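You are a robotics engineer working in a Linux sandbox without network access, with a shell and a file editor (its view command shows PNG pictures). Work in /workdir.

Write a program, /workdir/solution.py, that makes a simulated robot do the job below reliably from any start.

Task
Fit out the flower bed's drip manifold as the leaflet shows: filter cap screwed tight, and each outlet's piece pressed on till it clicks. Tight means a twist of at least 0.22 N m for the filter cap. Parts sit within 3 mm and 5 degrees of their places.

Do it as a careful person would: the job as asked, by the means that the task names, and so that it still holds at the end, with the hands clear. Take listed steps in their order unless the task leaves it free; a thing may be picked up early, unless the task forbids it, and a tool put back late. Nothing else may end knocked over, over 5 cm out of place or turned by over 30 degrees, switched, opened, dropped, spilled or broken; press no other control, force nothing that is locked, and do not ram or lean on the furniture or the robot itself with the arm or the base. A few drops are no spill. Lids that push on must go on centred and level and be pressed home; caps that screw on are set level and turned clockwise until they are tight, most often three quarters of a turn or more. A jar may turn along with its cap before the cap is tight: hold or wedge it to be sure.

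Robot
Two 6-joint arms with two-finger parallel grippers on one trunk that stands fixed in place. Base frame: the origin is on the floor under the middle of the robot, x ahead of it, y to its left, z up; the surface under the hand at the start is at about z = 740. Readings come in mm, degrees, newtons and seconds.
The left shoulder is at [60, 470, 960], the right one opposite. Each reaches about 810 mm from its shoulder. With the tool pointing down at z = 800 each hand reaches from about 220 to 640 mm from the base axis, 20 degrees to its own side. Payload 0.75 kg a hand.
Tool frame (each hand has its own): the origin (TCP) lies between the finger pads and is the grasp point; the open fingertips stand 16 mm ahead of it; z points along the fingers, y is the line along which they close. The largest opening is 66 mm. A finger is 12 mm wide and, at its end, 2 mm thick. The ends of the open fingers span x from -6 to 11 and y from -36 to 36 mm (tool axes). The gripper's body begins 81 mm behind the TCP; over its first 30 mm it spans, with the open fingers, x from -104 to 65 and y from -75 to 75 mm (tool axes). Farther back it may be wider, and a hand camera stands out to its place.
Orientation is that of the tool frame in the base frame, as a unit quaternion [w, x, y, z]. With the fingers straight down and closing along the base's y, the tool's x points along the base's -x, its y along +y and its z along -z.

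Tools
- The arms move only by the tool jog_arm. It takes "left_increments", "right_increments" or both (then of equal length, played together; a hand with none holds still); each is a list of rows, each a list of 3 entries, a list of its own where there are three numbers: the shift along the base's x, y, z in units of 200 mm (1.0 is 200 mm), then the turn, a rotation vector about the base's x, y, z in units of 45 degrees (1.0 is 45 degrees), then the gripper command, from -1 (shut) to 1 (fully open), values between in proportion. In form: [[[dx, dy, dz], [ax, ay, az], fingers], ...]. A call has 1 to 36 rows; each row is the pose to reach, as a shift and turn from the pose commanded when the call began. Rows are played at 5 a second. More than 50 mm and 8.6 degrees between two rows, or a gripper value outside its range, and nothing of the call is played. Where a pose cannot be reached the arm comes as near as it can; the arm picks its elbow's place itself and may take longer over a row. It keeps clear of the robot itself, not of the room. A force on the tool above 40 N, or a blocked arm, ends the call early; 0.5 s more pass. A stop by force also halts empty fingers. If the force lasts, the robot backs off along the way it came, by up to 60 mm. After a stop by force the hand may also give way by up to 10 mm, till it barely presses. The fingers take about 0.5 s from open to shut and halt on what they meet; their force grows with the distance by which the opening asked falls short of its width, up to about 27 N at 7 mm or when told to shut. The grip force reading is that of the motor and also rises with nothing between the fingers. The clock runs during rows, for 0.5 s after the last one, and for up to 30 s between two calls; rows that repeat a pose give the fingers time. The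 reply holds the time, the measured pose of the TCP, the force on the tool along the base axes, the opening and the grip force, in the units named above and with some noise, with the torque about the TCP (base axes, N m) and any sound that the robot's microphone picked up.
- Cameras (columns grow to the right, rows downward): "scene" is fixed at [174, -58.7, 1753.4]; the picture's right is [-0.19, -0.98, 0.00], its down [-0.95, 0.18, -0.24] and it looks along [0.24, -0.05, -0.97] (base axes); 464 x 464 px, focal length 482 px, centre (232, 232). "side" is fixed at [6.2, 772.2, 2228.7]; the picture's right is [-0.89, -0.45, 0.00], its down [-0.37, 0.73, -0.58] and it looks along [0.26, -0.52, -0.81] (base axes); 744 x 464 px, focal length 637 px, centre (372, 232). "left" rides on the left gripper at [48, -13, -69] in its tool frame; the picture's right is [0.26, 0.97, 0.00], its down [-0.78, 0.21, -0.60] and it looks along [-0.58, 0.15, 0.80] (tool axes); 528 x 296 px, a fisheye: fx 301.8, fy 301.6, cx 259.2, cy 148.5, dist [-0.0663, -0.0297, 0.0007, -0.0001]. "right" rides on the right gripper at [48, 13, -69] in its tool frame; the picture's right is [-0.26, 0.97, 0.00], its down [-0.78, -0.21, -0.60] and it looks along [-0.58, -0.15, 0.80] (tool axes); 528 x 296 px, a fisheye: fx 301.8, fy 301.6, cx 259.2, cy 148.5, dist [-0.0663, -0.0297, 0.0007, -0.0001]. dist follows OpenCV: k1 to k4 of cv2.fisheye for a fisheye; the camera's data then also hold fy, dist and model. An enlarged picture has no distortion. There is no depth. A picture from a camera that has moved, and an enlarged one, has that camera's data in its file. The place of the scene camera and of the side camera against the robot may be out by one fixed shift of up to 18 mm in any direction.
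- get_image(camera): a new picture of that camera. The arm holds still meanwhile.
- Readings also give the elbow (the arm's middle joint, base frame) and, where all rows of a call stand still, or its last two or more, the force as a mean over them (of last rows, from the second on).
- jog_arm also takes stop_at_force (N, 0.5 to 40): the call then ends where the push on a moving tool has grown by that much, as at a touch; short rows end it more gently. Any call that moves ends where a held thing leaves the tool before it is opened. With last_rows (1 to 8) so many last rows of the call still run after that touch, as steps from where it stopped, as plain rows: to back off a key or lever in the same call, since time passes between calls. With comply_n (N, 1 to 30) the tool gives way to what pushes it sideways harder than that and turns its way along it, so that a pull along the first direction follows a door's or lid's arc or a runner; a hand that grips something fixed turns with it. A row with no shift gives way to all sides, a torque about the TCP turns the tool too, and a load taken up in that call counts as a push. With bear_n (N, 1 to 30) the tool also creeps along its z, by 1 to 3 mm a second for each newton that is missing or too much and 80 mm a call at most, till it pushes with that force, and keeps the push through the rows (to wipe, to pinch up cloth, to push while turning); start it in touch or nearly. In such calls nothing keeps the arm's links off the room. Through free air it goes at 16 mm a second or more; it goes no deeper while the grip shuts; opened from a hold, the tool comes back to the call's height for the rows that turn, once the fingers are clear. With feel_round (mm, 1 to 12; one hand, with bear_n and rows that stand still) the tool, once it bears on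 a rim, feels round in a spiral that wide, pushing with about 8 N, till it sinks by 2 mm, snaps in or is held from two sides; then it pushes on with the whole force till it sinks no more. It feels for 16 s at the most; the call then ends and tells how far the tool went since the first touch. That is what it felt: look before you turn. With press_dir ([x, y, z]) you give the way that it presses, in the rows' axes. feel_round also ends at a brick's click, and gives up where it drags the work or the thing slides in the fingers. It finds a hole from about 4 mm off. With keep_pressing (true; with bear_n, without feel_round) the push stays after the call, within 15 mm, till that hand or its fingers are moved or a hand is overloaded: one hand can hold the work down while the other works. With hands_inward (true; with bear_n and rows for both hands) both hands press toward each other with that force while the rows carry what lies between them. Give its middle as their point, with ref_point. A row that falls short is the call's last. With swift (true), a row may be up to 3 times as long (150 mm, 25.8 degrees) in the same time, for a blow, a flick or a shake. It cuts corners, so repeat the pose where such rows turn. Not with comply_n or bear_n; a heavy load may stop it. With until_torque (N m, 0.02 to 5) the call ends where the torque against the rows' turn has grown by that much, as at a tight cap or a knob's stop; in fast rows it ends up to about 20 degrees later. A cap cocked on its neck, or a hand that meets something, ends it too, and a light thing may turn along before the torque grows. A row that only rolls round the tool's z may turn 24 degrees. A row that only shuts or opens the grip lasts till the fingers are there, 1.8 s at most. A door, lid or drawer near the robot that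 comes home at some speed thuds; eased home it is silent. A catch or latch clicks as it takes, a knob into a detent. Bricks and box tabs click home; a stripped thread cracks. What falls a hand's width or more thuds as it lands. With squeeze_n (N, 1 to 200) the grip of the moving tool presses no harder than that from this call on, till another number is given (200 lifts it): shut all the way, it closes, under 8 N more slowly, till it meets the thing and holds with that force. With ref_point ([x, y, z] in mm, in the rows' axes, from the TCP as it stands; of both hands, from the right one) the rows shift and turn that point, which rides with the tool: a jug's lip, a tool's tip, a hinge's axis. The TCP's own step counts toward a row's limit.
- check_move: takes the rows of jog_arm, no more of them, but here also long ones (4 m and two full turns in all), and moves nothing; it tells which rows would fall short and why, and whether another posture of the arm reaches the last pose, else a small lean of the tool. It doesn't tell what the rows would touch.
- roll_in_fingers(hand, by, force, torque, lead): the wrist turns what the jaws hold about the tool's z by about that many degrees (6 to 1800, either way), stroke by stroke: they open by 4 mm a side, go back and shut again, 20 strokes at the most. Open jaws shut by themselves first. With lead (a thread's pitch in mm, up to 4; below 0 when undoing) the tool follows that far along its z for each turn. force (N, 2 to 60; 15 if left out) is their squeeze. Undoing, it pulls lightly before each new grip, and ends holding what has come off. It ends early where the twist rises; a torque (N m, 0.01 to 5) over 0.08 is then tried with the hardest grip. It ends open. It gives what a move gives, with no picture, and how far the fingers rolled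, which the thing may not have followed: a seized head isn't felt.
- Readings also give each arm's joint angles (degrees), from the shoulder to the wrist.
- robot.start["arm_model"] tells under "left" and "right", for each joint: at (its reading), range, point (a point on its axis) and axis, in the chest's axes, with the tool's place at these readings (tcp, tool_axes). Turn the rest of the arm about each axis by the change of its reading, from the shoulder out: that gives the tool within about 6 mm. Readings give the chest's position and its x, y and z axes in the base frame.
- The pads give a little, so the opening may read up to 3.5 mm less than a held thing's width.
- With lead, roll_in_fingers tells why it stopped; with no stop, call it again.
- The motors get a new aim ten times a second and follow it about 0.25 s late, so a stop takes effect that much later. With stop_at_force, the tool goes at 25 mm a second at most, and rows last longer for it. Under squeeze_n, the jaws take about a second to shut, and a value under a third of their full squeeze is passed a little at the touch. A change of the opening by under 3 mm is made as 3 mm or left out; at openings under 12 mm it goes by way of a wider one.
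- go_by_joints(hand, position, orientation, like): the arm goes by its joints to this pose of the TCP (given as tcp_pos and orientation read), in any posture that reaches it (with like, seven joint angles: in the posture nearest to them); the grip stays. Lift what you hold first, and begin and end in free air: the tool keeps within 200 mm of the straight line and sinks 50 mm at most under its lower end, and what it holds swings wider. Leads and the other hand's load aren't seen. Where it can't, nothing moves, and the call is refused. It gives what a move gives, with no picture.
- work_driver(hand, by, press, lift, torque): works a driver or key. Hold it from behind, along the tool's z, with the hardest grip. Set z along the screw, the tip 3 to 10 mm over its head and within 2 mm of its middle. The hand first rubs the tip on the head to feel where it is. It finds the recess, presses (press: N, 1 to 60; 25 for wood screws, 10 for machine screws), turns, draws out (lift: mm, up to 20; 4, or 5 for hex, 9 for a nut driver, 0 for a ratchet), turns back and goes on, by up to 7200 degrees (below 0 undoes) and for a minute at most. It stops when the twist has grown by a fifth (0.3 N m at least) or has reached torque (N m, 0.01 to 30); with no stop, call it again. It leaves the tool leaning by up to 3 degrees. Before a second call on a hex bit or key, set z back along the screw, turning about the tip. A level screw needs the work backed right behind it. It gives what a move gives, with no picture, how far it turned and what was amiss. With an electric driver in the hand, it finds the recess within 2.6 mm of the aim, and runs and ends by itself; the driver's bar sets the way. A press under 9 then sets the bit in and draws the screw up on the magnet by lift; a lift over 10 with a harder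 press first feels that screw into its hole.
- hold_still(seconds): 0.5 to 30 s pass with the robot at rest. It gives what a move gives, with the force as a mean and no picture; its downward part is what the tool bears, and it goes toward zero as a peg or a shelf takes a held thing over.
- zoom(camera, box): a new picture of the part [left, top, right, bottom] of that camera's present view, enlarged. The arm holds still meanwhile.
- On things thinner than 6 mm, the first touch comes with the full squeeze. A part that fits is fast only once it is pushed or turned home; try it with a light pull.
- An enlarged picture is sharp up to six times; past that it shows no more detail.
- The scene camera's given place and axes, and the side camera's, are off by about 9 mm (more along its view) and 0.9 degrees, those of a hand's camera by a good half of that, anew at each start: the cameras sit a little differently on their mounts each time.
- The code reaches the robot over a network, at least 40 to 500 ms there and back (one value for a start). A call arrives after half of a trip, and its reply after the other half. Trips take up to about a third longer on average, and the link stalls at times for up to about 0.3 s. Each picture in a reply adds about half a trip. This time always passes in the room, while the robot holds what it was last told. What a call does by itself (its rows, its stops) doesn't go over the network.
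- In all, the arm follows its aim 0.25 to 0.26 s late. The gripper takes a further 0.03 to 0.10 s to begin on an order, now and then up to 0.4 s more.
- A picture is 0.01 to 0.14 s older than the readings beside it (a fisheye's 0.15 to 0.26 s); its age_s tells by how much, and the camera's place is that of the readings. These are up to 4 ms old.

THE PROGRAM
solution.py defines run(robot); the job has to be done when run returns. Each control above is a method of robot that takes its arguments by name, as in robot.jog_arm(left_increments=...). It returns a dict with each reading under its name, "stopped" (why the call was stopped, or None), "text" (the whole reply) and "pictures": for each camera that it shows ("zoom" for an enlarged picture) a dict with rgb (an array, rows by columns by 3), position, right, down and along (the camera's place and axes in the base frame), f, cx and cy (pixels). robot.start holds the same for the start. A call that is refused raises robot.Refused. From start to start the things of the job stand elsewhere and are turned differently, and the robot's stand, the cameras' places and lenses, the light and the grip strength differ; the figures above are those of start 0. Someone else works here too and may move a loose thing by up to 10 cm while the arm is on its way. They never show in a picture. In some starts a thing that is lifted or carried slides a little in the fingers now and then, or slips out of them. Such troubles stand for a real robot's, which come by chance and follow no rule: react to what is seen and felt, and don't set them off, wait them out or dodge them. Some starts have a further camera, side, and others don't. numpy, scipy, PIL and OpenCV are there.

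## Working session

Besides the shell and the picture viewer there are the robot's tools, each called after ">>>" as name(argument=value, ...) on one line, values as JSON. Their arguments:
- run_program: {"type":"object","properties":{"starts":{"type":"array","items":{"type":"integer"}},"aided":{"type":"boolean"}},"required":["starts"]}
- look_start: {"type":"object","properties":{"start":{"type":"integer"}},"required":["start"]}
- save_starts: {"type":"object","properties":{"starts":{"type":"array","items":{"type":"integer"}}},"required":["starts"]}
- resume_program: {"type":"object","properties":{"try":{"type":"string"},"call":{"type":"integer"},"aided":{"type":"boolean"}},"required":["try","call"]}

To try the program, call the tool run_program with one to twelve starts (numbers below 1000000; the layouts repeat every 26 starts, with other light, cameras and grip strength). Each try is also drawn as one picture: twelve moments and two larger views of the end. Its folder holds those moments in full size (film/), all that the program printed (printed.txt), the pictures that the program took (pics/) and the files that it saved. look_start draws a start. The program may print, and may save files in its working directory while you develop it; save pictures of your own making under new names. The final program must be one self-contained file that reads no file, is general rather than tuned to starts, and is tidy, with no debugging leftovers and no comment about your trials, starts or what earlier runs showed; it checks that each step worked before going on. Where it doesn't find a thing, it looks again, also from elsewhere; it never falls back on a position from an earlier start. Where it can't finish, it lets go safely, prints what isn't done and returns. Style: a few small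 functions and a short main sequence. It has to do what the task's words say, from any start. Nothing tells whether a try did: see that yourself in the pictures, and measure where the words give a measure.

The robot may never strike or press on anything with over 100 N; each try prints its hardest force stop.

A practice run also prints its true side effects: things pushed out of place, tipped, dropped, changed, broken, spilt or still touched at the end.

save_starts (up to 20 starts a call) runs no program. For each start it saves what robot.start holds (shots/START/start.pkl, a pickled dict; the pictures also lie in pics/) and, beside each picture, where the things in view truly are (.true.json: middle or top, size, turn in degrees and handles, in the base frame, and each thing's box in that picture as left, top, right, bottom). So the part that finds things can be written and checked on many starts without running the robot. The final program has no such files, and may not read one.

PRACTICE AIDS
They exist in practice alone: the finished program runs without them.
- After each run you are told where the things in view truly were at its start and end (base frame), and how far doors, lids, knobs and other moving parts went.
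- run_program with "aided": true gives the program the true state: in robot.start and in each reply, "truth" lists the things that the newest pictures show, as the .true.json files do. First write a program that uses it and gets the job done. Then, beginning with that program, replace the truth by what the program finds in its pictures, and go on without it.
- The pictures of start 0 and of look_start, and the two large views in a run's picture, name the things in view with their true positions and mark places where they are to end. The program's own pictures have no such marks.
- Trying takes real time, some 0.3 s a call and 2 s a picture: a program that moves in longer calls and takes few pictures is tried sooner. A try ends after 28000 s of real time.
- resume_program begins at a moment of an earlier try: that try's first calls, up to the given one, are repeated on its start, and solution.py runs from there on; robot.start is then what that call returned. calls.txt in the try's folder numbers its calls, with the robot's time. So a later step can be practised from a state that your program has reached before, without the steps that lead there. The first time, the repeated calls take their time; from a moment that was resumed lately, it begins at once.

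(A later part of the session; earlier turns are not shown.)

```bash
cd /workdir && cat src/60_arm.py src/70_bench.py
```

```text
# ---------------------------------------------------------------- moving an arm
OPEN = 66.0
FRICTION = np.array([0.2, 0.9, 0.45, 0.3, 0.25, 0.25])
SAG = np.array([0, 1.0, 0.5, 0, 0, 0])
STIFFNESS = np.array([3.5, 3.5, 3.5, 1.75, 1.75, 1.75])
PAD = np.array([2.5, 0, 11])
WIDE_BOX = [70, 0, 458, 170]


class Setback(Exception):
    """A step did not work as meant; it may be tried again."""


class Arm:
    """One arm. Its joints stick, so each order leads its goal by a learned bias and friction band."""

    def __init__(self, robot, side):
        self.robot, self.side, self.lens = robot, side, robot.start["pictures"][side]
        self.chain = Chain(robot.start["arm_model"][side], robot.start["chest position"])
        self.offsets, self.tool = np.zeros(6), frame()
        self.bias, self.band, self.opening = -SAG, FRICTION, OPEN
        self.note(robot.start)
        self.order, self.wood = self.reading, wood_colour(self.lens["rgb"])
        self.mount = Fit(inv(self.reading) @ View(self.lens, self.wood).pose)
        self.rest = np.array([-50.0, -25, 122, 0, 83, 0])

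    def note(self, reply):
        self.reply, self.width = reply, reply[self.side + "_width"]
        quaternion = np.roll(reply[self.side + "_orientation"], -1)
        self.reading = frame(Rotation.from_quat(quaternion).as_matrix(), reply[self.side + "_tcp_pos"])
        self.joints = self.chain.angles(self.reading)
        if np.isnan(self.joints).any():
            self.joints = np.delete(reply[self.side + "_joint angles"], 2)
        DBG_NOTE(self, reply)

    def pose(self, joints=None):
        """Where the tool truly is at these (or the present) joint readings."""
        return self.chain.pose((self.joints if joints is None else joints) + self.offsets) @ self.tool

    def angles(self, pose):
        return self.chain.angles(pose @ inv(self.tool)) - self.offsets

    def leeway(self, joints):
        """Degrees left to the joint limits, a straight elbow or a straight wrist; below 0 if none."""
        low = np.maximum(self.chain.limits[0], [-100, -55, 24, -135, 10, -180])
        high = np.minimum(self.chain.limits[1], [180, 180, 180, 135, 180, 180])
        return np.nan_to_num(np.minimum(joints - low, high - joints), nan=-99).min(-1)

    def play(self, orders, **options):
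        """Sends joint orders as tool rows of allowed size. Returns the text of the replies."""
        poses = [self.order]
        for goal in self.chain.pose(np.array(orders)):
            start = poses[-1]
            way, twist = goal[:3, 3] - start[:3, 3], turn_of(goal[:3, :3] @ start[:3, :3].T)
            count = int(max(norm(way) / 48, norm(twist) / 8.3)) + 1
            poses += [frame(turn(twist * k) @ start[:3, :3], start[:3, 3] + way * k)
                      for k in np.arange(1, count + 1) / count]
        text = ""
        for first in range(1, len(poses), 36):
            batch = poses[first:first + 36]
            rows = [[((p[:3, 3] - self.order[:3, 3]) / 200).tolist(),
                     (turn_of(p[:3, :3] @ self.order[:3, :3].T) / 45).tolist(),
                     float(2 * self.opening / OPEN - 1)] for p in batch]
            reply = self.robot.jog_arm(**{self.side + "_increments": rows}, **options)
            self.order = batch[-1]
            self.note(reply)
            self.order = self.reading if reply["stopped"] else batch[-1]
            text += reply["text"]
            if reply["stopped"]:
                raise Setback("the %s arm stopped: %s" % (self.side, reply["stopped"]))
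        return text

    def follow(self, path):
        """Moves along joint goals and learns from how far the last one was missed."""
        steps = np.diff(np.vstack([self.joints, path]), axis=0)
        pull = np.clip(steps * len(path) / (0.2 * FRICTION), -1, 1)
        orders = path + self.bias + pull * self.band
        self.play([*orders, orders[-1]])
        miss = np.clip(path[-1] - self.joints, -1.5, 1.5)
        self.bias = np.clip(self.bias + 0.5 * miss, -2.5, 2.5)
        self.band = np.clip(self.band + 0.25 * miss * pull[-1], 0.3 * FRICTION, 2 * FRICTION)
        DBG_FOLLOW(self, path, pull, miss)

    def line(self, start, goal, step):
        way, twist = goal[:3, 3] - start[:3, 3], turn_of(goal[:3, :3] @ start[:3, :3].T)
        count = int(max(norm(way), 4 * norm(twist)) / step) + 1
        return self.angles(np.array([frame(turn(twist * k) @ start[:3, :3], start[:3, 3] + way * k)
                                     for k in np.arange(1, count + 1) / count]))

    def glide(self, goal, step=12):
        """Moves the tool straight to a pose."""
        path = self.line(self.pose(), goal, step)
        if self.leeway(path).min() < -4:
            raise Setback("the %s arm cannot reach" % self.side)
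        self.follow(path)

    def settle(self, goal, within=0.7, point=np.zeros(3)):
        """Glides to a pose and corrects until the given point of the tool is there."""
        for _ in range(8):
            self.glide(goal, 6)
            if norm((apply(self.pose(), point) - apply(goal, point)) * (1, 1, 0.6)) < within:
                break

    def grip(self, opening, **options):
        self.opening = min(opening, OPEN)
        self.play([self.joints + self.bias] * 5, **options)

    def lean(self, joints, force):
        """How far beyond these angles the joints must be ordered to push straight down with a force."""
        heights = self.pose(joints + 0.01 * np.eye(7, 6))[:, 2] @ np.r_[PAD, 1]
        torques = force * (heights[6] - heights[:6]) / np.radians(10)
        return torques / STIFFNESS

    def regain(self):
        """Makes the commanded pose known again by ordering the pose that the arm is in."""
        target = self.reading
        self.note(self.robot.go_by_joints(
            hand=self.side, position=target[:3, 3].tolist(), like=self.reply[self.side + "_joint angles"],
            orientation=np.roll(Rotation.from_matrix(target[:3, :3]).as_quat(), 1).tolist()))
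        self.order = target

    def look(self, at=None, size=30, fingers=True):
        """A wide picture from the hand's camera, or a close one of what lies within `size` of a point."""
        camera, window = self.pose() @ self.mount.pose, WIDE_BOX
        if at is not None:
            x, y, z = apply(inv(camera), at)
            flat = (np.array([[x, y]]) + [[-size], [size]]) / max(z, 30)
            angle = np.arctan(norm(flat, axis=1, keepdims=True))
            angle *= np.polyval([*self.lens["dist"][::-1], 1], angle ** 2)
            low, high = unit(flat) * angle * self.lens["f"] + (self.lens["cx"], self.lens["cy"])
            limit = np.array(self.lens["rgb"].shape[1::-1])
            low = np.clip(low, 0, limit - 20)
            window = [int(v) for v in (*low, *np.clip(high, low + 20, limit))]
        view = View(self.robot.zoom(camera=self.side, box=window)["pictures"]["zoom"], self.wood, camera)
        for finger in both_fingers(FINGER_TIP, self.width) + both_fingers(
                np.vstack([FINGER_TIP[1::2], FINGER_ROOT]), self.width) if fingers else []:
            view.cover(apply(self.pose(), finger))
        return view

    def find_camera(self):
        """Finds where the camera truly sits on the hand, from the outline of the open fingers."""
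        left, right = (block("dark", tip, 0.5) for tip in both_fingers(FINGER_TIP, self.width))
        tips = Shape(np.vstack([left.edges, right.edges]))
        tips.edges = tips.edges[tips.edges[:, 2] > -15.5]
        view, best = self.look(apply(self.pose(), 8 * Z), 70, fingers=False), Fit(self.pose())
        for depth in (0, -7, 7):
            guess = shift(view.pose[:3, 2] * depth) @ self.pose()
            best = max(best, fit(view, tips, guess, (3.5, 3.5, 6, 0.3, 0.3, 0.3), view.pose), key=lambda f: f.count)
        DBG("mount", self.side, best.share, (inv(best.pose) @ view.pose)[:3, 3])
        if best.share > max(self.mount.share, 0.5):
            self.mount = Fit(inv(best.pose) @ view.pose, best.share)

    def route(self, goal, obstacles, load):
        """The lowest joint path to a pose that rises, crosses clear of everything and comes down."""
        start, options = self.pose(), []
        points = np.vstack([HAND_POINTS, *both_fingers(FINGER_POINTS, self.width), *load])
        for detour, height in product((0, 1), (0, 800, 840, 880, 930, 990)):
            ends = []
            for pose in (start, goal):
                rise = max(height - pose[2, 3], 0)
                inward = unit((self.chain.shoulder - pose[:3, 3]) * (1, 1, 0))
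                ends.append(shift(rise * (Z + 0.3 * inward)) @ pose)
            up, down = self.line(start, ends[0], 25), self.line(goal, ends[1], 25)[::-1]
            stops = [up[-1], *[np.r_[q[0], -15, 108, 0, 87, 0] for q in (up[-1], down[0])] * detour, down[0]]
            if np.isnan(np.vstack([up, down, self.angles(goal)])).any() or self.leeway(np.vstack([up, down])).min() < -3:
                continue
            across = [np.linspace(a, b, int(norm((b - a) * (1.6, 1.3, 1, 0.8, 1, 0.8)) / 6) + 2)[1:-1]
                      for a, b in zip(stops, stops[1:])]
            path = np.vstack([self.joints, up, *across, down, self.angles(goal)])
            poses = self.pose(path)
            clear = room(poses, points, obstacles)
            need = np.minimum(*(clear[i] - 4 + 0.2 * norm(poses[:, :3, 3] - poses[i, :3, 3], axis=1) for i in (0, -1)))
            spare = (clear - np.minimum(need, 25)).min()
            path = path[1:][norm(np.diff(path, axis=0), axis=1) > 1e-6]
            if spare >= 0:
                return path
            options.append((spare, clear.min() > min(clear[0], clear[-1], 8) - 2, path))
        options = [option for option in options if option[1]]
        if not options:
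            raise Setback("no clear way for the %s arm" % self.side)
        return max(options, key=lambda option: option[0])[2]

    def travel(self, goal, obstacles, load=()):
        path = self.route(goal, obstacles, load)
        if len(path):
            self.follow(path)


# ---------------------------------------------------------------- finding the things
@dataclass(eq=False)
class Part:
    kind: Kind
    pose: np.ndarray

    @property
    def middle(self):
        return apply(self.pose, Z * self.kind.length / 2)

    def obstacles(self, base=frame()):
        return [Obstacle(base @ self.pose @ shift(Z * (p[0, 1] + p[-1, 1]) / 2), (p[:, 0].max(), np.ptp(p[:, 1]) / 2))
                for p, _, _ in self.kind.shape.solids]


def resting(kind, place, tilt, yaw=0, floor=TABLE):
    """The pose of a part that stands (tilt 0 or 180) or lies (90) with its middle over a place."""
    height = (kind.radius + kind.width / 2) / 2 if tilt == 90 else kind.length / 2
    slope = np.degrees((kind.radius - kind.width / 2) / kind.length) * (tilt == 90)
    rotation = turn(yaw * Z) @ turn((tilt - slope) * Y)
    return frame(rotation, (place[0], place[1], floor + height)) @ shift(-Z * kind.length / 2)


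def best_match(view, patches, yaws):
    """The pose on the table at which flat patches (map, plane, x range, y range) match their maps best."""
    best, cell, count = (-np.inf, None), 3.0, 400
    lens = np.array([[view.focal, 0, view.centre[0]], [0, view.focal, view.centre[1]], [0, 0, 1]])
    for yaw in yaws:
        corner = frame(turn(yaw * Z), (520, 0, TABLE)) @ shift(-(X + Y) * cell * count / 2)
        score = 0
        for image, height, xs, ys in patches:
            plane = inv(view.pose) @ corner @ shift((np.mean(xs), np.mean(ys), height))
            flat = cv2.warpPerspective(image, lens @ plane[:3, [0, 1, 3]] * (cell, cell, 1), (count, count),
                                       flags=cv2.INTER_LINEAR | cv2.WARP_INVERSE_MAP, borderValue=0.3)
            score = score + cv2.blur(flat, (int(np.ptp(xs) / cell) | 1, int(np.ptp(ys) / cell) | 1)) / len(patches)
        row, column = np.unravel_index(score.argmax(), score.shape)
        best = max(best, (score.max(), corner @ shift((column * cell, row * cell, 0))), key=lambda b: b[0])
    return best


def tone_map(view, tone):
    return view.tones[TONES.index(tone)]


def find_manifold(view):
    dark = tone_map(view, "dark")
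    pale = tone_map(view, "grey") * (1 - dark)
    patches = [(dark, 45, (-80, 145), (-9, 9)), (dark, 60, (-126, -90), (-18, 18)),
               (pale, 22, (-70, 160), (34, 52)), (pale, 22, (-70, 160), (-52, -34)),
               (tone_map(view, "label") / 2, 22, (-68, 148), (-52, -34)), (tone_map(view, "brass"), 45, (-160, -138), (-6, 6)),
               *[(view.timber, 10, (-150, 150), (side * 64, side * 76)) for side in (-1, 1)],
               *[(view.timber / 2, 10, (side * 174, side * 186), (-50, 50)) for side in (-1, 1)]]
    score, pose = best_match(view, patches, range(0, 360, 4))
    return fit(view, MANIFOLD, pose, (6, 5, 8, 0.3, 0.3, 1.5))


def find_leaflet(view):
    paper = tone_map(view, "white")
    patches = [(paper, 6, (2, 10), ys) for ys in ((-208, -190), (-190, 0), (0, 190), (190, 208))]
    patches += [(view.timber, 0, (-12, -3), ys) for ys in ((-210, 0), (0, 210))]
    patches += [(view.timber, 6, (2, 10), (side * 214, side * 232)) for side in (-1, 1)]
    patches += [(paper, 100, (20, 70), (-190, 190))]
    score, pose = best_match(view, patches, range(-50, 51, 2))
    return fit(view, block("white", LEAFLET_SHEET, 5), pose, (5, 6, 5, 0.3, 0.7, 1.5))


def blobs(view, tone, height, least, most):
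    """Middles (on a level plane) of the free patches of a tone with an area (mm2) in this range."""
    mask = (tone_map(view, tone) > 0.5) & (view.free > 0)
    _, _, stats, middles = cv2.connectedComponentsWithStats(mask.astype(np.uint8))
    places = view.ground(middles[1:], height)
    areas = stats[1:, 4] * (apply(inv(view.pose), places)[:, 2] / view.focal) ** 2
    return [place for place, area in zip(places, areas) if least < area < most]


def recognise(view, kinds, near, floor=TABLE):
    """The part, of these like-coloured kinds, whose outline best explains the colour near a place."""
    pixels = np.argwhere((tone_map(view, kinds[0].tone) > 0.5) & (view.free > 0))[:, ::-1]
    pixels = pixels[norm(view.ground(pixels, near[2]) - near, axis=1) < max(max(k.length, 2 * k.radius) for k in kinds)]
    if len(pixels) < 20:
        return None
    centres = [view.project(near), np.percentile(pixels, (2, 98), axis=0).mean(0)]
    centres = centres[:1 + (norm(np.subtract(*view.ground(centres, near[2]))) > 3)]
    found = []
    for kind, centre in product(kinds, centres):
        lies = [(90, yaw) for yaw in range(0, 180 if kind is SCREEN else 360, 30)] * (kind is not RING)
        for tilt, yaw in [(0, 0)] + [(180, 0)] * (kind not in (RING, SCREEN)) + lies:
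            middle = view.ground(centre, Part(kind, resting(kind, near, tilt, 0, floor)).middle[2])
            result = fit(view, kind.shape, resting(kind, middle, tilt, yaw, floor),
                         (2.5, 2.5, 1, 0, 0, 10 * (tilt == 90)), shift(middle))
            found.append((result.share, Part(kind, result.pose)))
    found.sort(key=lambda f: -f[0])
    DBG("recognise", near, [(round(s, 2), p.kind.name, p.pose[:3, 2].round(1)) for s, p in found[:1]])
    return found[0][1] if found[0][0] > 0.55 else None


class Bench:
    """What is known of the things on the table, and the fixed cameras that watch them."""

    def __init__(self, robot):
        self.robot, self.arms = robot, [Arm(robot, "left"), Arm(robot, "right")]
        fixed = {name: p for name, p in robot.start["pictures"].items() if name in ("scene", "side")}
        self.woods = {name: wood_colour(picture["rgb"]) for name, picture in fixed.items()}
        self.cameras = {name: View(fixed[name], self.woods[name]) for name in sorted(fixed)}
        self.manifold = self.leaflet = None
        self.loose, self.fitted = [], []

    def obstacles(self, but=None):
        m = self.manifold
        fixed = [] if m is None else [
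            Obstacle(m @ shift(11 * Z), (165, 55, 11)), Obstacle(m @ frame(turn(90 * Y), (-8, 0, 40)), (14, 160)),
            Obstacle(m @ shift((FILTER_X, 0, 41)), (24, 19)), Obstacle(m @ shift((FILTER_X, 0, 71)), (17, 11)),
            *[Obstacle(m @ shift((x, 0, 55)), half) for x in OUTLET_X for half in ((9, 5), (4, 14))],
            Obstacle(self.leaflet @ LEAFLET_FACE @ shift((141, 0, -40)), (151, 219, 46))]
        return sum([part.obstacles() for part in self.loose if part is not but]
                   + [part.obstacles(m) for part in self.fitted if part is not but], fixed)

    def park(self, *arms):
        for arm in arms or self.arms:
            if abs(arm.joints - arm.rest).max() > 6:
                learned = arm.bias, arm.band
                arm.travel(arm.pose(arm.rest), self.obstacles())
                arm.bias, arm.band = learned

    def look(self, camera, at=None, size=50):
        """A picture from a fixed camera: all of it, or enlarged to what lies within `size` of a point."""
        whole = self.cameras[camera]
        if at is None:
            return View(self.robot.get_image(camera=camera)["pictures"][camera], self.woods[camera], whole.pose)
        half = size * whole.focal / apply(inv(whole.pose), at)[2]
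        middle = np.clip(whole.project(at), half, whole.size - half)
        window = [int(v) for v in (*np.maximum(middle - half, 0), *np.minimum(middle + half, whole.size))]
        return View(self.robot.zoom(camera=camera, box=window)["pictures"]["zoom"], self.woods[camera], whole.pose)

    def find_furniture(self):
        """Finds the manifold and the leaflet, with the next camera where one fails."""
        manifold = leaflet = Fit(None)
        for camera in 2 * list(self.cameras):
            view = self.look(camera)
            if manifold.share < 0.5:
                rough = find_manifold(view).pose
                manifold = fit(self.look(camera, rough[:3, 3] + 30 * Z, 190), MANIFOLD, rough, (3, 3, 8, 0.5, 0.5, 1))
            if leaflet.share < 0.35:
                leaflet = find_leaflet(view)
            DBG("furniture", camera, manifold.share, manifold.pose[:3, 3], heading(manifold.pose[:3, 0]), leaflet.share, leaflet.pose[:3, 3], heading(leaflet.pose[:3, 0]))
            if manifold.share >= 0.5 and leaflet.share >= 0.35:
                self.manifold, self.leaflet = (
                    frame(turn(heading(f.pose[:3, 0]) * Z), (*f.pose[:2, 3], TABLE)) for f in (manifold, leaflet))
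                return
        raise Setback("the manifold or its leaflet is not to be seen")

    def viewpoints(self, arm, count):
        """Safe poses, as unlike as may be, from which the hand's camera faces the manifold."""
        poses = []
        for far, x, aside, tilt in product((130, 230), (0, -80, 80), (0, -35, 35, -70, 70), (0, -25, 25)):
            target = apply(self.manifold, (x, 0, 50))
            rotation = turn((heading(target - arm.chain.shoulder) + aside) * Z) @ turn((180 - tilt) * Y)
            poses.append(frame(rotation, target + rotation @ (0.42, 0, -0.9) * far))
        poses = np.array(poses)
        poses = poses[(arm.leeway(arm.angles(poses)) > 8) & (poses[:, 2, 3] > TABLE + 125)
                      & (hand_room(poses, OPEN, self.obstacles()) > 45)]
        joints, chosen = arm.angles(poses) * (2, 2, 1, 0.7, 0.7, 0.4), [0]
        while len(chosen) < min(count, len(poses)):
            chosen.append(norm(joints[:, None] - joints[chosen], axis=2).min(1).argmax())
        return poses[chosen]

    def adjust(self, sightings, rough):
        """Solves for the joint offsets, the tool errors and the manifold's pose that explain the sightings."""
        doubt = np.r_[np.tile([1.5, 0.5, 0.7, 4, 2, 4, 1, 0.7, 1, 0.4, 0.4, 0.4], 2), 20, 20, 1]

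        def misses(values):
            x = values * doubt
            self.manifold = rough @ frame(turn(x[26] * Z), (x[24], x[25], 0))
            for arm, own in zip(self.arms, (x[:12], x[12:24])):
                arm.offsets, arm.tool = own[:6], frame(turn(own[9:]), own[6:9])
            errors = [inv(self.manifold) @ arm.pose(joints) @ arm.mount.pose @ seen for arm, joints, seen in sightings]
            errors = np.array([np.r_[e[:3, 3] / 0.7, turn_of(e[:3, :3]) / 0.2] for e in errors]).ravel()
            return np.r_[errors / (1 + (errors / 3) ** 2) ** 0.25, values]

        return misses(least_squares(misses, np.zeros(27)).x)

    def calibrate(self):
        """Learns each arm's true geometry, and the fixed cameras' true poses, by looking at the manifold."""
        sightings, rough = [], self.manifold
        for arm in self.arms:
            seen = 0
            for pose in self.viewpoints(arm, 10):
                arm.travel(pose, self.obstacles())
                if arm.mount.share < 0.9:
                    arm.find_camera()
                view, pivot = arm.look(), shift(arm.pose()[:3, 3])
                result = fit(view, MANIFOLD, self.manifold, (6, 6, 4, 1.5, 1.5, 1.5) if seen else (14, 14, 8, 3, 3, 4), pivot)
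                result = fit(view, MANIFOLD, result.pose, (3, 3, 3, 1, 1, 1), pivot)
                DBG("sighting", arm.side, result.share, result.count, arm.joints)
                if result.share > 0.55 and result.count > 150:
                    sightings.append((arm, arm.joints, inv(view.pose) @ result.pose))
                    misses = self.adjust(sightings, rough)
                    seen += 1
                if seen == 6:
                    break
            self.park(arm)
            if seen < 3 or not arm.mount.share:
                raise Setback("the %s hand's camera does not make out the manifold" % arm.side)
        DBG("calibrated", self.manifold[:3, 3], heading(self.manifold[:3, 0]), [a.offsets for a in self.arms], [a.tool[:3, 3] for a in self.arms], misses[:-27].reshape(-1, 6).std(0))
        DBG_SAVE("sightings", [(a.side, q, a.mount.pose @ s) for a, q, s in sightings])
        for camera, whole in self.cameras.items():
            result = fit(self.look(camera, self.manifold[:3, 3] + 30 * Z, 210), MANIFOLD, self.manifold,
                         (8, 8, 12, 0.6, 0.6, 0.6), whole.pose)
            DBG("camera", camera, result.share)
            if result.share > 0.5:
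                whole.pose = self.manifold @ inv(result.pose) @ whole.pose

    def survey(self, camera, kinds=KINDS):
        """Finds the loose parts of these kinds with a fixed camera; the arms must be parked."""
        view, found = self.look(camera), []
        view.cover(apply(self.leaflet, LEAFLET_SHEET), 2)
        for tone in dict.fromkeys(kind.tone for kind in sorted(kinds, key=lambda k: k.tone in ("grey", "white"))):
            alike = [kind for kind in KINDS if kind.tone == tone]
            if tone in ("grey", "white"):
                view.cover(apply(self.manifold, SLAB), 2)
            least, most = {"grey": (700, 4500), "white": (100, 750)}.get(tone, (50, 1800))
            for place in blobs(view, tone, TABLE + 20, least, most):
                known = any(p.kind.tone == tone and norm(view.ground(view.project(p.middle), place[2]) - place) < p.kind.length / 2 + 8 for p in found)
                if 170 < place[0] < 860 and abs(place[1]) < 760 and not known:
                    found += filter(None, [recognise(self.look(camera, place, 60), alike, place)])
        return found
```

```bash
cd /workdir && cat src/80_plan.py src/85_handle.py dev/m_x.py dev/dbg.py dev/off.py
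```

```text
# ---------------------------------------------------------------- choosing grasps
LOOK_HEIGHT = 40


@dataclass
class Plan:
    """Which arm takes a part, at what tool pose and opening, and where it lays it down if it cannot fit it."""
    merit: float
    arm: Arm = None
    pick: np.ndarray = None
    opening: float = OPEN
    stopover: np.ndarray = None


def all_round(pose, step=10):
    return np.array([spin(angle * Z, pose[:3, 3]) @ pose for angle in range(0, 360, step)])


def stands(pose):
    return abs(pose[2, 2]) > 0.7


def merit(arm, poses, opening, obstacles, rise=LOOK_HEIGHT):
    """How well each tool pose suits, 1 at best; below 0 if it or the way down to it is out of reach or blocked."""
    leeway = np.minimum(arm.leeway(arm.angles(poses)), arm.leeway(arm.angles(shift(rise * Z) @ poses)))
    score = np.tanh((leeway - 1) / 16)
    if (score > 0).any():
        clear = hand_room(poses[score > 0], min(opening, OPEN), obstacles)
        score[score > 0] *= np.tanh(clear / 7)
    return score


def off_table(pose):
    """The tool pose, raised if need be so that the fingertips stay clear of the table."""
    lowest = apply(pose, box((-6, 11), [0], [16]))[:, 2].min()
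    return shift(max(TABLE + 1.5 - lowest, 0) * Z) @ pose


def seat_choice(arm, kind, hold, seat, obstacles):
    """The best tool pose that has the part, held like this, on its seat, and that pose's merit."""
    poses = all_round(seat, 5) @ inv(hold)
    scores = merit(arm, poses, kind.width + 2, obstacles, kind.entry + 12)
    scores = ndimage.minimum_filter1d(scores, 9 if kind is CAP else 3, mode="wrap")
    return scores.max(), poses[scores.argmax()]


def fitting_holds(bench, kind, seat, obstacles):
    """Each arm and hold (the part's pose in the tool's frame) with which the part can be fitted, and how well."""
    holds = []
    for arm, slant in product(bench.arms, kind.slants):
        hold = frame(turn((slant - 180) * Y), PAD) @ shift(-kind.waist * Z)
        score = seat_choice(arm, kind, hold, seat, obstacles)[0] * (1 - abs(slant - kind.slants[0]) / 110)
        holds += [(score, arm, hold)] * bool(score > 0)
    return holds


def direct_plan(part, holds, obstacles):
    """The best way to take the part as it lies and fit it."""
    poses = [part.pose] + [part.pose @ spin(180 * X, Z * SCREEN.length / 2)] * (part.kind is SCREEN)
    poses = all_round(part.pose) if stands(part.pose) else np.array(poses)
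    plans = [Plan(0)]
    for (score, arm, hold), spare in product(holds, (24, 12)):
        picks = np.array([off_table(pose) for pose in poses @ inv(hold)])
        scores = score * (0.8 + spare / 120) * merit(arm, picks, part.kind.width + spare, obstacles)
        plans.append(Plan(scores.max(), arm, picks[scores.argmax()], part.kind.width + spare))
    return max(plans, key=lambda plan: plan.merit)


def any_grasps(bench, part, obstacles):
    """Every way to lift the part at all, each with the hold that it gives."""
    kind, grasps = part.kind, []
    point = apply(part.pose, kind.waist * Z) if part.pose[2, 2] > 0.7 else part.middle
    for yaw, tilt in product(range(0, 360, 15), (0, 20, -20, 35, -35, 45, -45, 52)):
        rotation = turn((heading(part.pose[:3, 2]) + yaw) * Z) @ turn((180 - tilt) * Y)
        pick = off_table(frame(rotation, point - rotation @ PAD))
        skew = abs(rotation[:, 1] @ part.pose[:3, 2])
        across = np.sqrt(max(1 - skew ** 2, 0))
        opening = kind.length * skew + 2 * kind.radius * across + 16
        pose = part.pose
        if pose[2, 2] < -0.7:
            pose = resting(kind, part.middle, 180, heading(-rotation[:, 2]), part.middle[2] - kind.length / 2)
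        if opening < OPEN + 3:
            grasps.append(((1 - 0.4 * skew - 0.6 * skew * across) * (1 - abs(tilt) / 150), pick, opening, inv(pick) @ pose))
    return [(Plan(score * merit(arm, pick[None], opening, obstacles)[0], arm, pick, opening), hold)
            for arm in bench.arms for score, pick, opening, hold in grasps]


def stopover_plan(bench, part, holds, obstacles):
    """The best way to lay the part where an arm can then take it and fit it."""
    kind, tilt = part.kind, 0 if part.pose[2, 2] > 0.7 else 90
    spots = [spot for spot in box(range(270, 640, 45), range(-450, 451, 45), [TABLE + 10])
             if min(obstacle.distance(spot) for obstacle in obstacles) > 55]
    poses = np.array([resting(kind, spot, tilt, yaw) for spot in spots for yaw in range(0, 360, 30)])
    onward = np.max([score * merit(arm, poses @ inv(hold), kind.width + 24, obstacles) for score, arm, hold in holds], 0)
    onward = onward.reshape(-1, 12)
    onward = ndimage.uniform_filter1d(onward, 3, mode="wrap") if tilt else np.repeat(onward.max(1), 12)
    onward = onward.ravel() * (1 - norm(poses[:, :3, 3] - part.middle, axis=1) / 2000)
    good = np.argsort(-onward)[:300]
    plans = [Plan(0)]
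    for plan, hold in sorted(any_grasps(bench, part, obstacles), key=lambda grasp: -grasp[0].merit):
        if plan.merit * onward.max() <= 1.1 * max(p.merit for p in plans):
            break
        stops = poses[good] @ inv(hold)
        scores = plan.merit * np.maximum(onward[good], 0) * merit(plan.arm, stops, plan.opening, obstacles)
        plans.append(Plan(scores.max(), plan.arm, plan.pick, plan.opening, stops[scores.argmax()]))
    return max(plans, key=lambda plan: plan.merit)


def choose_plan(bench, part, seat):
    obstacles = bench.obstacles(but=part)
    holds = fitting_holds(bench, part.kind, seat, obstacles)
    if not holds:
        raise Setback("no arm reaches the seat")
    plan = direct_plan(part, holds, obstacles)
    if plan.merit < 0.4:
        other = stopover_plan(bench, part, holds, obstacles)
        plan = other if 0.5 * other.merit > plan.merit else plan
    if plan.merit <= 0:
        raise Setback("no arm can take the " + part.kind.name)
    return plan


# ---------------------------------------------------------------- handling a part
def raised(pose, height):
    return shift(height * Z) @ pose


def check_grip(arm, kind):
    if arm.width < 0.6 * min(kind.width, max(kind.length, 18)):
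        raise Setback("the %s is not in the fingers" % kind.name)


def see_hold(arm, kind, hold, doubt):
    """The part's pose in the tool's frame, as the hand's camera shows it."""
    check_grip(arm, kind)
    tool = arm.pose()
    view = arm.look(Part(kind, tool @ hold).middle, max(kind.length / 2, kind.radius) + 18)
    result = fit(view, kind.shape, tool @ hold, doubt, tool @ shift(PAD))
    DBG_IMG("hold", result)
    DBG("hold", kind.name, result.share, result.count, getattr(result, "dbg", [0] * 4)[3], "width", arm.width)
    if result.share < 0.4:
        raise Setback("the %s is not seen in the fingers" % kind.name)
    return inv(tool) @ result.pose


def pick(bench, part, plan):
    """Looks at the part from close by, grips it and lifts it. Returns its pose in the tool's frame."""
    arm, kind = plan.arm, part.kind
    bench.park(*(other for other in bench.arms if other is not arm))
    arm.opening = min(plan.opening, OPEN)
    arm.travel(raised(plan.pick, LOOK_HEIGHT), bench.obstacles())
    seen = fit(arm.look(part.middle, 50), kind.shape, part.pose, (4, 4, 1, 0, 0, 0 if stands(part.pose) else 6),
               shift(part.middle))
    DBG_IMG("pick", seen)
    DBG("pick", kind.name, seen.share, getattr(seen, "dbg", [0] * 4)[3])
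    if seen.share < 0.5:
        raise Setback("the %s is not where it was" % kind.name)
    goal, part.pose = off_table(seen.pose @ inv(part.pose) @ plan.pick), seen.pose
    arm.settle(raised(goal, 24), 1.5, PAD)
    arm.settle(goal, 0.9, PAD)
    arm.grip(0, squeeze_n=kind.squeeze)
    check_grip(arm, kind)
    hold = inv(arm.pose()) @ part.pose
    bench.loose.remove(part)
    arm.glide(raised(goal, 20), 6)
    hold = shift(-Y * Part(kind, hold).middle[1]) @ hold
    return see_hold(arm, kind, hold, (1, 0.5, 1, 2, 4, 2))


def carry(bench, arm, kind, hold, goal):
    load = apply(hold, box(*[(-kind.radius, kind.radius)] * 2, (0, kind.length)))
    arm.travel(goal, bench.obstacles(), [load])
    check_grip(arm, kind)


def lay_down(bench, part, plan, hold):
    arm, kind = plan.arm, part.kind
    carry(bench, arm, kind, hold, raised(plan.stopover, 25))
    arm.settle(raised(plan.stopover, 6), 1.5)
    arm.glide(plan.stopover, 2)
    part.pose = arm.pose() @ hold
    arm.grip(arm.width + 14)
    arm.glide(raised(plan.stopover, LOOK_HEIGHT), 8)
    bench.loose.append(part)


def line_up(bench, arm, kind, hold, seat):
    """Brings the part just over its seat. Returns the tool pose that would have it seated, and the hold."""
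    goal = seat_choice(arm, kind, hold, bench.manifold @ seat, bench.obstacles())[1]
    carry(bench, arm, kind, hold, raised(goal, kind.entry + 20))
    arm.glide(raised(goal, kind.entry + 9), 4)
    spot = (bench.manifold @ seat)[:3, 3]
    seen = fit(arm.look(spot, 90), MANIFOLD, bench.manifold, (1.5, 1.5, 1.5, 0.4, 0.4, 0.4), shift(spot))
    DBG_IMG("seat", seen)
    DBG("seat", seen.share, seen.count, getattr(seen, "dbg", [0] * 4)[3])
    spot = ((seen.pose if seen.share > 0.35 else bench.manifold) @ seat)[:3, 3]
    hold = see_hold(arm, kind, hold, (0.7, 0.3, 0.7, 0.7, 3, 0.7))
    now = arm.pose() @ hold
    goal = frame(turn(swing(now[:3, 2], Z)) @ now[:3, :3], spot) @ inv(hold)
    arm.settle(raised(goal, kind.entry + 3), 0.6, hold[:3, 3])
    return goal, hold
def rep(tag, arm, goal, hold):
    r = arm.reply
    DBG(tag, 'off', (arm.pose() @ hold - goal @ hold)[:3, 3], 'F', r.get(arm.side + '_mean force'), 'M', r[arm.side + '_moment'], 'w', arm.width)

def run(robot):
    bench = Bench(robot)
    for arm in bench.arms: arm.regain()
    bench.park(); bench.find_furniture()
    bench.look("scene", apply(bench.leaflet @ LEAFLET_FACE, (141, 0, 0)), 230)
    bench.calibrate()
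    bench.loose = bench.survey("scene")
    for kind, x in [(SCREEN, FILTER_X), (RING, FILTER_X), (CAP, FILTER_X), *zip(OUTLET_PIECES, OUTLET_X)]:
      try:
        part = [p for p in bench.loose if p.kind is kind][0]; seat = shift((x, 0, kind.seat))
        for _ in range(3):
            plan = choose_plan(bench, part, bench.manifold @ seat); arm = plan.arm
            DBG("PLAN", kind.name, arm.side, plan.merit, plan.stopover is not None)
            hold = pick(bench, part, plan)
            if plan.stopover is None: break
            lay_down(bench, part, plan, hold)
        goal, hold = line_up(bench, arm, kind, hold, seat)
        rep('lined', arm, goal, hold)
        bench.look("scene", (goal @ hold)[:3, 3], 70); arm.look((goal @ hold)[:3, 3], 50)
        heights = {SCREEN: (34, 20, 10, 4, 0), RING: (26, 19, 10, 3, 0), CAP: (18, 10, 4)}.get(kind, (7, 5))
        for h in heights:
            arm.glide(raised(goal, h), 3); rep('down %d' % h, arm, goal, hold)
        for force in {SCREEN: (3,), RING: (), CAP: (3, 6)}.get(kind, (4, 8, 12, 16, 20, 24, 28)):
            q = arm.angles(raised(goal, (arm.pose() @ hold - goal @ hold)[2, 3]))
            lean = arm.lean(q, force)
            text = arm.play([q + arm.bias + lean + np.clip(lean * 3, -1, 1) * arm.band] * 4); rep('press %d' % force, arm, goal, hold)
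            if 'click' in text: break
        arm.look((goal @ hold)[:3, 3], 50)
        if kind is CAP:
            for _ in range(2):
                r = robot.roll_in_fingers(hand=arm.side, by=720, force=15, torque=0.35, lead=3); arm.note(r); rep('rolled', arm, goal, hold)
                if r['stopped']: break
            arm.opening = OPEN; arm.regain()
        arm.play([arm.joints + arm.bias] * 2)
        arm.grip(kind.width + 8, squeeze_n=200)
        arm.glide(raised(arm.pose(), 45), 8)
        arm.look((goal @ hold)[:3, 3], 50); bench.look("scene", (goal @ hold)[:3, 3], 70)
        DBG("TRUTH", TRUTH(kind.name), TRUTH("drip manifold"))
        bench.fitted.append(Part(kind, seat))
      except Setback as e:
        print(kind.name, e); arm.regain(); arm.grip(50, squeeze_n=200); arm.glide(raised(arm.pose(), 45), 8)


import pickle, time, os
np.set_printoptions(precision=2, suppress=True, linewidth=250, legacy='1.25')
_LOG = open('log.txt', 'w'); _REC = open('rec.pkl', 'wb'); _S = {'t': 0, 'call': 0, 'fit': None}
def _f(x):
    return '%.2f' % x if isinstance(x, (float, np.floating)) else str(x).replace('array', '')
def DBG(*a):
    print('#%d %.0fs' % (_S['call'], _S['t']), *map(_f, a), file=_LOG, flush=True)
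def DBG_SAVE(name, x):
    pickle.dump((name, _S['call'], x), _REC); _REC.flush()
def DBG_FIT(view, shape, guess, res, terms, support, ch):
    res.dbg = (view, terms[3], support, ch, guess)
def DBG_IMG(name, *results):
    results = [r for r in results if hasattr(r, 'dbg')]
    if not results: return
    view = results[0].dbg[0]; im = np.clip(view.rgb * 1.2, 0, 255).astype(np.uint8)
    for r in results:
        for q, s in zip(np.round(r.dbg[1]).astype(int), r.dbg[2]): im[q[1], q[0]] = (0, 255, 255) if s > .4 else (255, 0, 255)
    cv2.imwrite('d%04d_%s.jpg' % (_S['call'], name.replace(' ', '_')), im[..., ::-1], [cv2.IMWRITE_JPEG_QUALITY, 92, cv2.IMWRITE_JPEG_SAMPLING_FACTOR, cv2.IMWRITE_JPEG_SAMPLING_FACTOR_444])
    DBG_SAVE('img', (name, view.pose, [(r.dbg[4], r.pose, r.share) for r in results], np.packbits(view.free)))
def DBG_NOTE(arm, r):
    _S['t'] = r['time']; h = arm.side
    DBG_SAVE('note', (h, r['time'], getattr(arm, 'order', None), arm.reading, r.get(h + '_mean force', r[h + '_wrist_force']), r[h + '_moment'], arm.width, r['stopped']))
    extra = [l for l in r['text'].split('\n') if not l.startswith(('time', 'left_', 'right_', 'chest', 'left joints allow', 'right joints allow', 'stops so far'))]
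    if extra: DBG('TEXT', h, extra)
def DBG_FOLLOW(arm, path, pull, miss):
    DBG('   mv', arm.side[0], len(path), arm.pose(path[-1])[:3, 3].round(1), 'err', (arm.pose()[:3, 3] - arm.pose(path[-1])[:3, 3]).round(1), 'miss', miss, 'pull', pull[-1].round(1), 'bias', arm.bias, 'band', arm.band)
class _Counted:
    def __init__(s, robot): s._r = robot; s.start = robot.start; s.Refused = robot.Refused
    def __getattr__(s, k):
        def call(**kw):
            _S['call'] += 1
            r = getattr(s._r, k)(**kw)
            if r.get('truth'): _S['truth'] = r['truth']; DBG_SAVE('truth', r['truth'])
            return r
        return call
def TRUTH(name):
    return [(t['centre'], t['tilt'], t['yaw']) for t in _S.get('truth', []) if t['name'] in name]
_run = run
def run(robot):
    t = time.time()
    try: _run(_Counted(robot))
    finally: DBG('real', time.time() - t, 'cpu', time.process_time())
import sys,glob,pickle,time;sys.path[:0]=['/workdir/dev','/workdir']
from cam import *
from mont import mont
LAST={}
def DBG_FIT(view,shape,guess,res,terms,support,ch): LAST.update(terms=terms,support=support,change=ch)
def DBG(*a): pass
def DBG_IMG(*a): pass
DBG_NOTE=DBG_FOLLOW=DBG_SAVE=DBG_IMG
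for f in sorted(glob.glob('/workdir/src/*.py')): exec(compile(open(f).read(),f,'exec'))
def draw(view,shape,pose,im=None,col=(0,255,0),s=1):
    if im is None: im=cv2.resize(np.clip(view.rgb*1.25,0,255).astype(np.uint8),None,fx=s,fy=s,interpolation=cv2.INTER_CUBIC)
    p,_,_=shape.outline(apply(inv(pose),view.pose[:3,3]));u=view.project(apply(pose,p));u=u[view.shows(u)]
    for q in np.round((u+.5)*s-.5).astype(int): im[q[1],q[0]]=col
    return im
def bundle(make,dims,items,free,iters=6,prior=3.):
    """items: list of [view,pose,spread,pivot]; refines dims and poses together"""
    for it in range(iters):
        sh=make(dims);n=len(free);H=np.eye(n)/prior**2;g=np.zeros(n);shares=[]
        ds=[]
        for k in free:
            for e in (.003,-.003):
                s2=make({**dims,k:dims[k]+e})
                if s2.edges.shape==sh.edges.shape: ds.append((s2.edges[:,:3]-sh.edges[:,:3])/e);break
        from scipy.spatial import cKDTree
        tree=cKDTree(sh.edges[:,:3]);back=[]
        for item in items:
            view,pose,spread,pivot=item;spread=np.array(spread,float)
            st,off,mv,pix,tones=edge_terms(view,sh,pose,pivot,spread,1.0)
            p,out,_=sh.outline(apply(inv(pose),view.pose[:3,3]));seen=view.shows(view.project(apply(pose,p)));p=p[seen];out=out[seen];idx=tree.query(p)[1]
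            P=apply(pose,p);O=out@pose[:3,:3].T
            t=unit(view.project(P+.1*np.cross(O,unit(P-view.pose[:3,3])))-pix);nn=t[:,::-1]*[1,-1]
            sc=abs(((view.project(P+.01*O)-pix)*nn).sum(1))*100
            D=np.stack([(d[idx]*out).sum(1)*sc for d in ds],1)
            wd=np.maximum(1.2,sc*2.0*0.6**it)[:,None]
            near=st*np.exp(-.5*(off/wd)**2);peak=st**2*(abs(off-off[near.argmax(1)][:,None])<1.6)+1e-9;found=(peak*off).sum(1)/peak.sum(1)
            w=near.max(1)/(1+(found/wd[:,0])**2);shares.append(near.max(1).mean())
            A=inv(mv.T*w@mv+np.eye(6));B=mv.T*w@D;a=mv.T@(w*found)
            H+=D.T*w@D-B.T@A@B;g+=D.T@(w*found)-B.T@A@a;back.append((A,B,a,spread))
        x=np.linalg.solve(H,g)
        for k,v in zip(free,x): dims[k]+=v
        for item,(A,B,a,spread) in zip(items,back): item[1]=nudged(item[3],A@(a-B@x)*spread)@item[1]
    print({k:round(float(v),2) for k,v in dims.items()},np.array(shares))
def defish(p,f=300,n=528,cy=330):
    u,v=np.meshgrid((np.arange(n)+.5-264)/f,(np.arange(n)+.5-cy)/f);r=np.hypot(u,v);t=np.arctan(r);k=p['dist'];td=t*(1+k[0]*t**2+k[1]*t**4+k[2]*t**6+k[3]*t**8)
    im=cv2.remap(p['rgb'],(p['cx']-.5+p['f']*td*u/r).astype(np.float32),(p['cy']-.5+p['fy']*td*v/r).astype(np.float32),cv2.INTER_CUBIC,borderMode=cv2.BORDER_REPLICATE)
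    return {**p,'rgb':im,'f':f,'cx':264,'cy':cy}
def readp(r,h):
    w,x,y,z=r[h+'_orientation'];return frame(Rotation.from_quat([x,y,z,w]).as_matrix(),r[h+'_tcp_pos'])
def truth(s):
    th={}
    for f in sorted(glob.glob(f'/workdir/shots/{s%26}/pics/*.true.json')):
        for t in json.load(open(f))['things']: th[(t['name'],tuple(t['centre']))]=t
    return list(th.values())
def truthM(s):
    t=[t for t in truth(s) if t['name']=='drip manifold'][0];return frame(turn(t['yaw']*Z),(*t['centre'][:2],740))
def recs(d):
    f=open(d+'/rec.pkl','rb');out=[]
    while True:
        try: out.append(pickle.load(f))
        except EOFError: return out
def startof(s): return pickle.load(open(f'/workdir/shots/{s%26}/start.pkl','rb'))
class Fake:
    def __init__(s,n): s.start=startof(n)
def true_bench(s):
    b=Bench(Fake(s));b.manifold=truthM(s)
    f=find_leaflet(b.cameras['scene']);b.leaflet=frame(turn(heading(f.pose[:3,0])*Z),(*f.pose[:2,3],TABLE))
    order={'filter screen':[SCREEN],'sealing ring':[RING],'filter cap':[CAP],'dripper':[RED_DRIPPER,GREEN_DRIPPER,RED_DRIPPER],'sprayer':[SPRAYER],'bubbler':[BUBBLER],'stopper':[STOPPER]}
    for t in truth(s):
        if order.get(t['name']):
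            k=order[t['name']].pop(0)
            b.loose.append(Part(k,resting(k,t['centre'],90 if t['tilt']>45 else 0,t['yaw']+(-102 if k is SPRAYER else 180))))
    return b
STEPS_=[(SCREEN,FILTER_X),(RING,FILTER_X),(CAP,FILTER_X),*zip(OUTLET_PIECES,OUTLET_X)]
def picsof(d):
    """call number -> picture file"""
    calls=[int(l.split()[0]) for l in open(d+'/calls.txt') if l.split()[-1] in('zoom','get_image')]
    return dict(zip(calls,sorted([f for f in glob.glob(d+'/pics/*.png') if '/000_' not in f],key=lambda f:int(f.split('/')[-1].split('_')[0]))))
```

```bash
cd /workdir && ls runs | tail -30; cat dev/show.py; for d in runs/010_start* runs/011_start*; do echo $d; head -12 $d/calls.txt | tr '\n' ';'; echo; done; cat shots/0/pics/000_scene.true.json | head -c 1800
```

```text
003_start5
004_start5
005_start5
006_start5
007_start13
007_start5
008_start0
008_start6
009_start0
010_start0
011_start1
011_start20
012_start1
012_start20
013_start1
exec(open('/workdir/dev/off.py').read())
fs=[]
for a in sys.argv[3:]:
    if '_start' in a: P=picsof('/workdir/runs/'+a)
    else: fs.append(P[min(P,key=lambda c:abs(c-int(a)-.1))])
mont(fs,'/workdir/v/a.png',int(sys.argv[1]),float(sys.argv[2]))
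runs/010_start0
1 1.0 s go_by_joints;2 1.9 s go_by_joints;3 9.8 s jog_arm;4 10.8 s jog_arm;5 15.8 s jog_arm;6 16.0 s get_image;7 17.3 s zoom;8 25.8 s jog_arm;9 26.9 s jog_arm;10 27.0 s zoom;11 27.5 s zoom;12 33.2 s jog_arm;
runs/011_start1
1 1.0 s go_by_joints;2 2.1 s go_by_joints;3 10.0 s jog_arm;4 16.3 s jog_arm;5 16.6 s get_image;6 18.5 s zoom;7 19.6 s zoom;8 27.7 s jog_arm;9 28.1 s zoom;10 28.8 s zoom;11 35.5 s jog_arm;12 35.9 s zoom;
runs/011_start20
1 1.1 s go_by_joints;2 2.2 s go_by_joints;3 10.4 s jog_arm;4 11.4 s jog_arm;5 17.0 s jog_arm;6 17.3 s get_image;7 19.2 s zoom;8 20.3 s zoom;9 28.0 s jog_arm;10 28.4 s zoom;11 29.1 s zoom;12 35.8 s jog_arm;
{"time_s": 0.0, "things": [{"name": "drip manifold", "centre": [477.0, -85.0, 781.0], "size": [330.0, 110.0, 82.0], "yaw": -91.0, "tilt": 0, "foot_top_z": [740.0, 822.0], "box": [141, 173, 293, 240]}, {"name": "filter screen", "centre": [520.0, 199.0, 771.0], "size": [22.0, 22.0, 62.0], "yaw": -153.0, "tilt": 0, "foot_top_z": [740.0, 802.0], "box": [63, 205, 82, 223]}, {"name": "sealing ring", "centre": [356.0, 95.0, 744.0], "size": [48.0, 48.0, 8.0], "yaw": -132.0, "tilt": 0, "foot_top_z": [740.0, 748.0], "box": [125, 271, 149, 295]}, {"name": "filter cap", "centre": [634.0, 241.0, 762.0], "size": [47.0, 47.0, 45.0], "yaw": 153.0, "tilt": 0, "foot_top_z": [740.0, 785.0], "box": [34, 156, 62, 183]}, {"name": "dripper", "centre": [590.0, -142.0, 751.0], "size": [22.0, 22.0, 30.0], "yaw": -32.0, "tilt": 90, "foot_top_z": [740.0, 762.0], "box": [221, 149, 233, 163]}, {"name": "sprayer", "centre": [629.0, -363.0, 750.0], "size": [22.0, 22.0, 47.0], "yaw": 129.0, "tilt": 87, "foot_top_z": [736.0, 764.0], "box": [310, 112, 331, 133]}, {"name": "dripper", "centre": [432.0, -330.0, 751.0], "size": [22.0, 22.0, 30.0], "yaw": -115.0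, "tilt": 90, "foot_top_z": [740.0, 762.0], "box": [321, 203, 337, 214]}, {"name": "bubbler", "centre": [414.0, -424.0, 752.0], "size": [25.0, 25.0, 34.0], "yaw": 164.0, "tilt": 90, "foot_top_z": [740.0, 765.0], "box": [367, 199, 380, 217]}, {"name": "dripper", "centre": [544.0, -320.0, 751.0], "size": [22.0, 22.0, 30.0], "yaw": -118.0, "tilt": 90, "foot_top_z": [740.0, 762.0], "box": [304, 156, 319, 167]}, {"name": "stopper", "centre": [584.0, -429.0, 749.0], "size": [18.0, 18.0, 18.0], "yaw": -140.0, "tilt": 0, "foot_top_z": [740.0, 758.0], "box": [350, 131, 359, 142]}]}
```

```bash
cd /workdir && python3 dev/show.py 2 1.2 011_start1 7 011_start20 8
```

```text
(no output)
```

View /workdir/v/a.png

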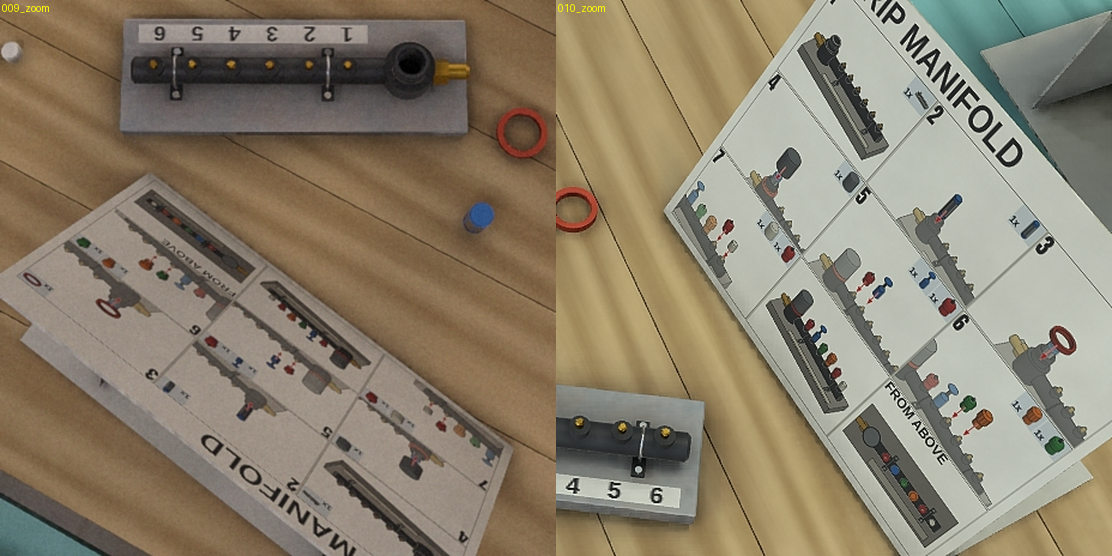

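```bash
cd /workdir; grep -n "robot's body" runs/011_start*/log.txt | cut -c1-420 | head -5; grep -n -A12 "PLAN sealing" runs/011_start1/log.txt | cut -c1-200 | head -40
```

```text
runs/011_start1/log.txt:222:#236 529s TEXT right ["right hand out of reach, approached as far as the arm can: row 1 (row 1: the arm would meet the robot's body; short by 11.0 mm and 1.0 degrees)"]
runs/011_start1/log.txt:224:#237 530s TEXT right ["right hand out of reach, approached as far as the arm can: row 3 (row 3: the arm would meet the robot's body; short by 6.0 mm and 0.0 degrees)"]
runs/011_start1/log.txt:226:#238 532s TEXT right ["right hand out of reach, approached as far as the arm can: row 4 (row 4: the arm would meet the robot's body; short by 5.0 mm and 0.0 degrees)"]
runs/011_start1/log.txt:228:#239 534s TEXT right ["right hand out of reach, approached as far as the arm can: row 4 (row 4: the arm would meet the robot's body; short by 4.0 mm and 0.0 degrees)"]
runs/011_start1/log.txt:230:#240 535s TEXT right ["right hand out of reach, approached as far as the arm can: row 4 (row 4: the arm would meet the robot's body; short by 6.0 mm and 0.0 degrees)"]
82:#86 178s PLAN sealing ring left 0.33 False
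83-#87 184s    mv l 12 [461.  261.8 797.9] err [ 1.7 -0.6  2.1] miss [ 0.05 -0.    0.51 -0.05 -0.44  0.45] pull [-0.8  1.  -1.  -0.5 -1.   0.4] bias [ 0.04 -1.49 -0.27  0.12 -0.1  -0.12] band [0.18 1.
84-#88 184s pick sealing ring 0.88 [-0.    0.44  0.73  0.    0.    0.  ]
85-#89 186s    mv l 3 [461.  262.3 782.6] err [ 2.  -0.9  0.6] miss [ 0.08  0.02  0.11 -0.19  0.39  0.22] pull [-0.1  1.   1.  -0.9 -1.   1. ] bias [ 0.08 -1.49 -0.21  0.03  0.09 -0.01] band [0.18 1.1
86-#90 187s    mv l 1 [461.  262.3 782.6] err [-1.3 -0.2  0.3] miss [-0.07  0.05 -0.03 -0.06 -0.3  -0.08] pull [ 1.   0.1  1.  -1.   1.   1. ] bias [ 0.04 -1.46 -0.23 -0.   -0.05 -0.05] band [0.16 1.1
87-#91 189s    mv l 5 [461.  262.3 758.6] err [0.3 0.  1. ] miss [-0.02  0.09  0.09  0.12 -0.2   0.4 ] pull [-1.   1.  -0.3 -1.  -1.  -1. ] bias [ 0.03 -1.42 -0.18  0.06 -0.16  0.15] band [0.16 1.21 0
88-#93 193s    mv l 4 [461.  262.3 778.6] err [ 0.7 -1.3  1.5] miss [-0.06  0.16  0.07 -0.16  0.08 -0.24] pull [-0.6 -1.  -1.   1.   1.   1. ] bias [ 0.01 -1.34 -0.15 -0.02 -0.12  0.03] band [0.17 1.1
89-#94 193s hold sealing ring 0.07 12.75 [ 2.53  0.15  0.7  -0.16  0.53 -0.03] width 20.30
90-#97 199s    mv l 6 [460.9 261.3 822.8] err [-1.   0.8  0.6] miss [-0.01  0.32 -0.45  0.12  0.25 -0.17] pull [ 0.  -1.  -1.  -0.2  1.   0.5] bias [ 0.   -1.18 -0.38  0.04  0.01 -0.05] band [0.17 1.0
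91-#97 199s PLAN filter cap left 0.86 False
92-#98 206s    mv l 28 [464.5 346.9 818.5] err [ 0.3 -1.2 -0.8] miss [-0.1  -0.04 -0.12 -0.12  0.45  0.07] pull [ 1.   1.  -1.   1.  -1.  -0.8] bias [-0.05 -1.2  -0.44 -0.02  0.23 -0.02] band [0.15 1.
93-#99 206s pick filter cap 0.65 [-1.04  0.31 -0.63  0.    0.    0.  ]
94-#100 208s    mv l 3 [463.5 347.2 801.9] err [-0.8  1.3  0.6] miss [ 0.07  0.13 -0.1   0.19 -0.26 -0.17] pull [-1.  1.  1. -1. -1.  1.] bias [-0.01 -1.13 -0.48  0.07  0.1  -0.1 ] band [0.13 1.11 0.4
```

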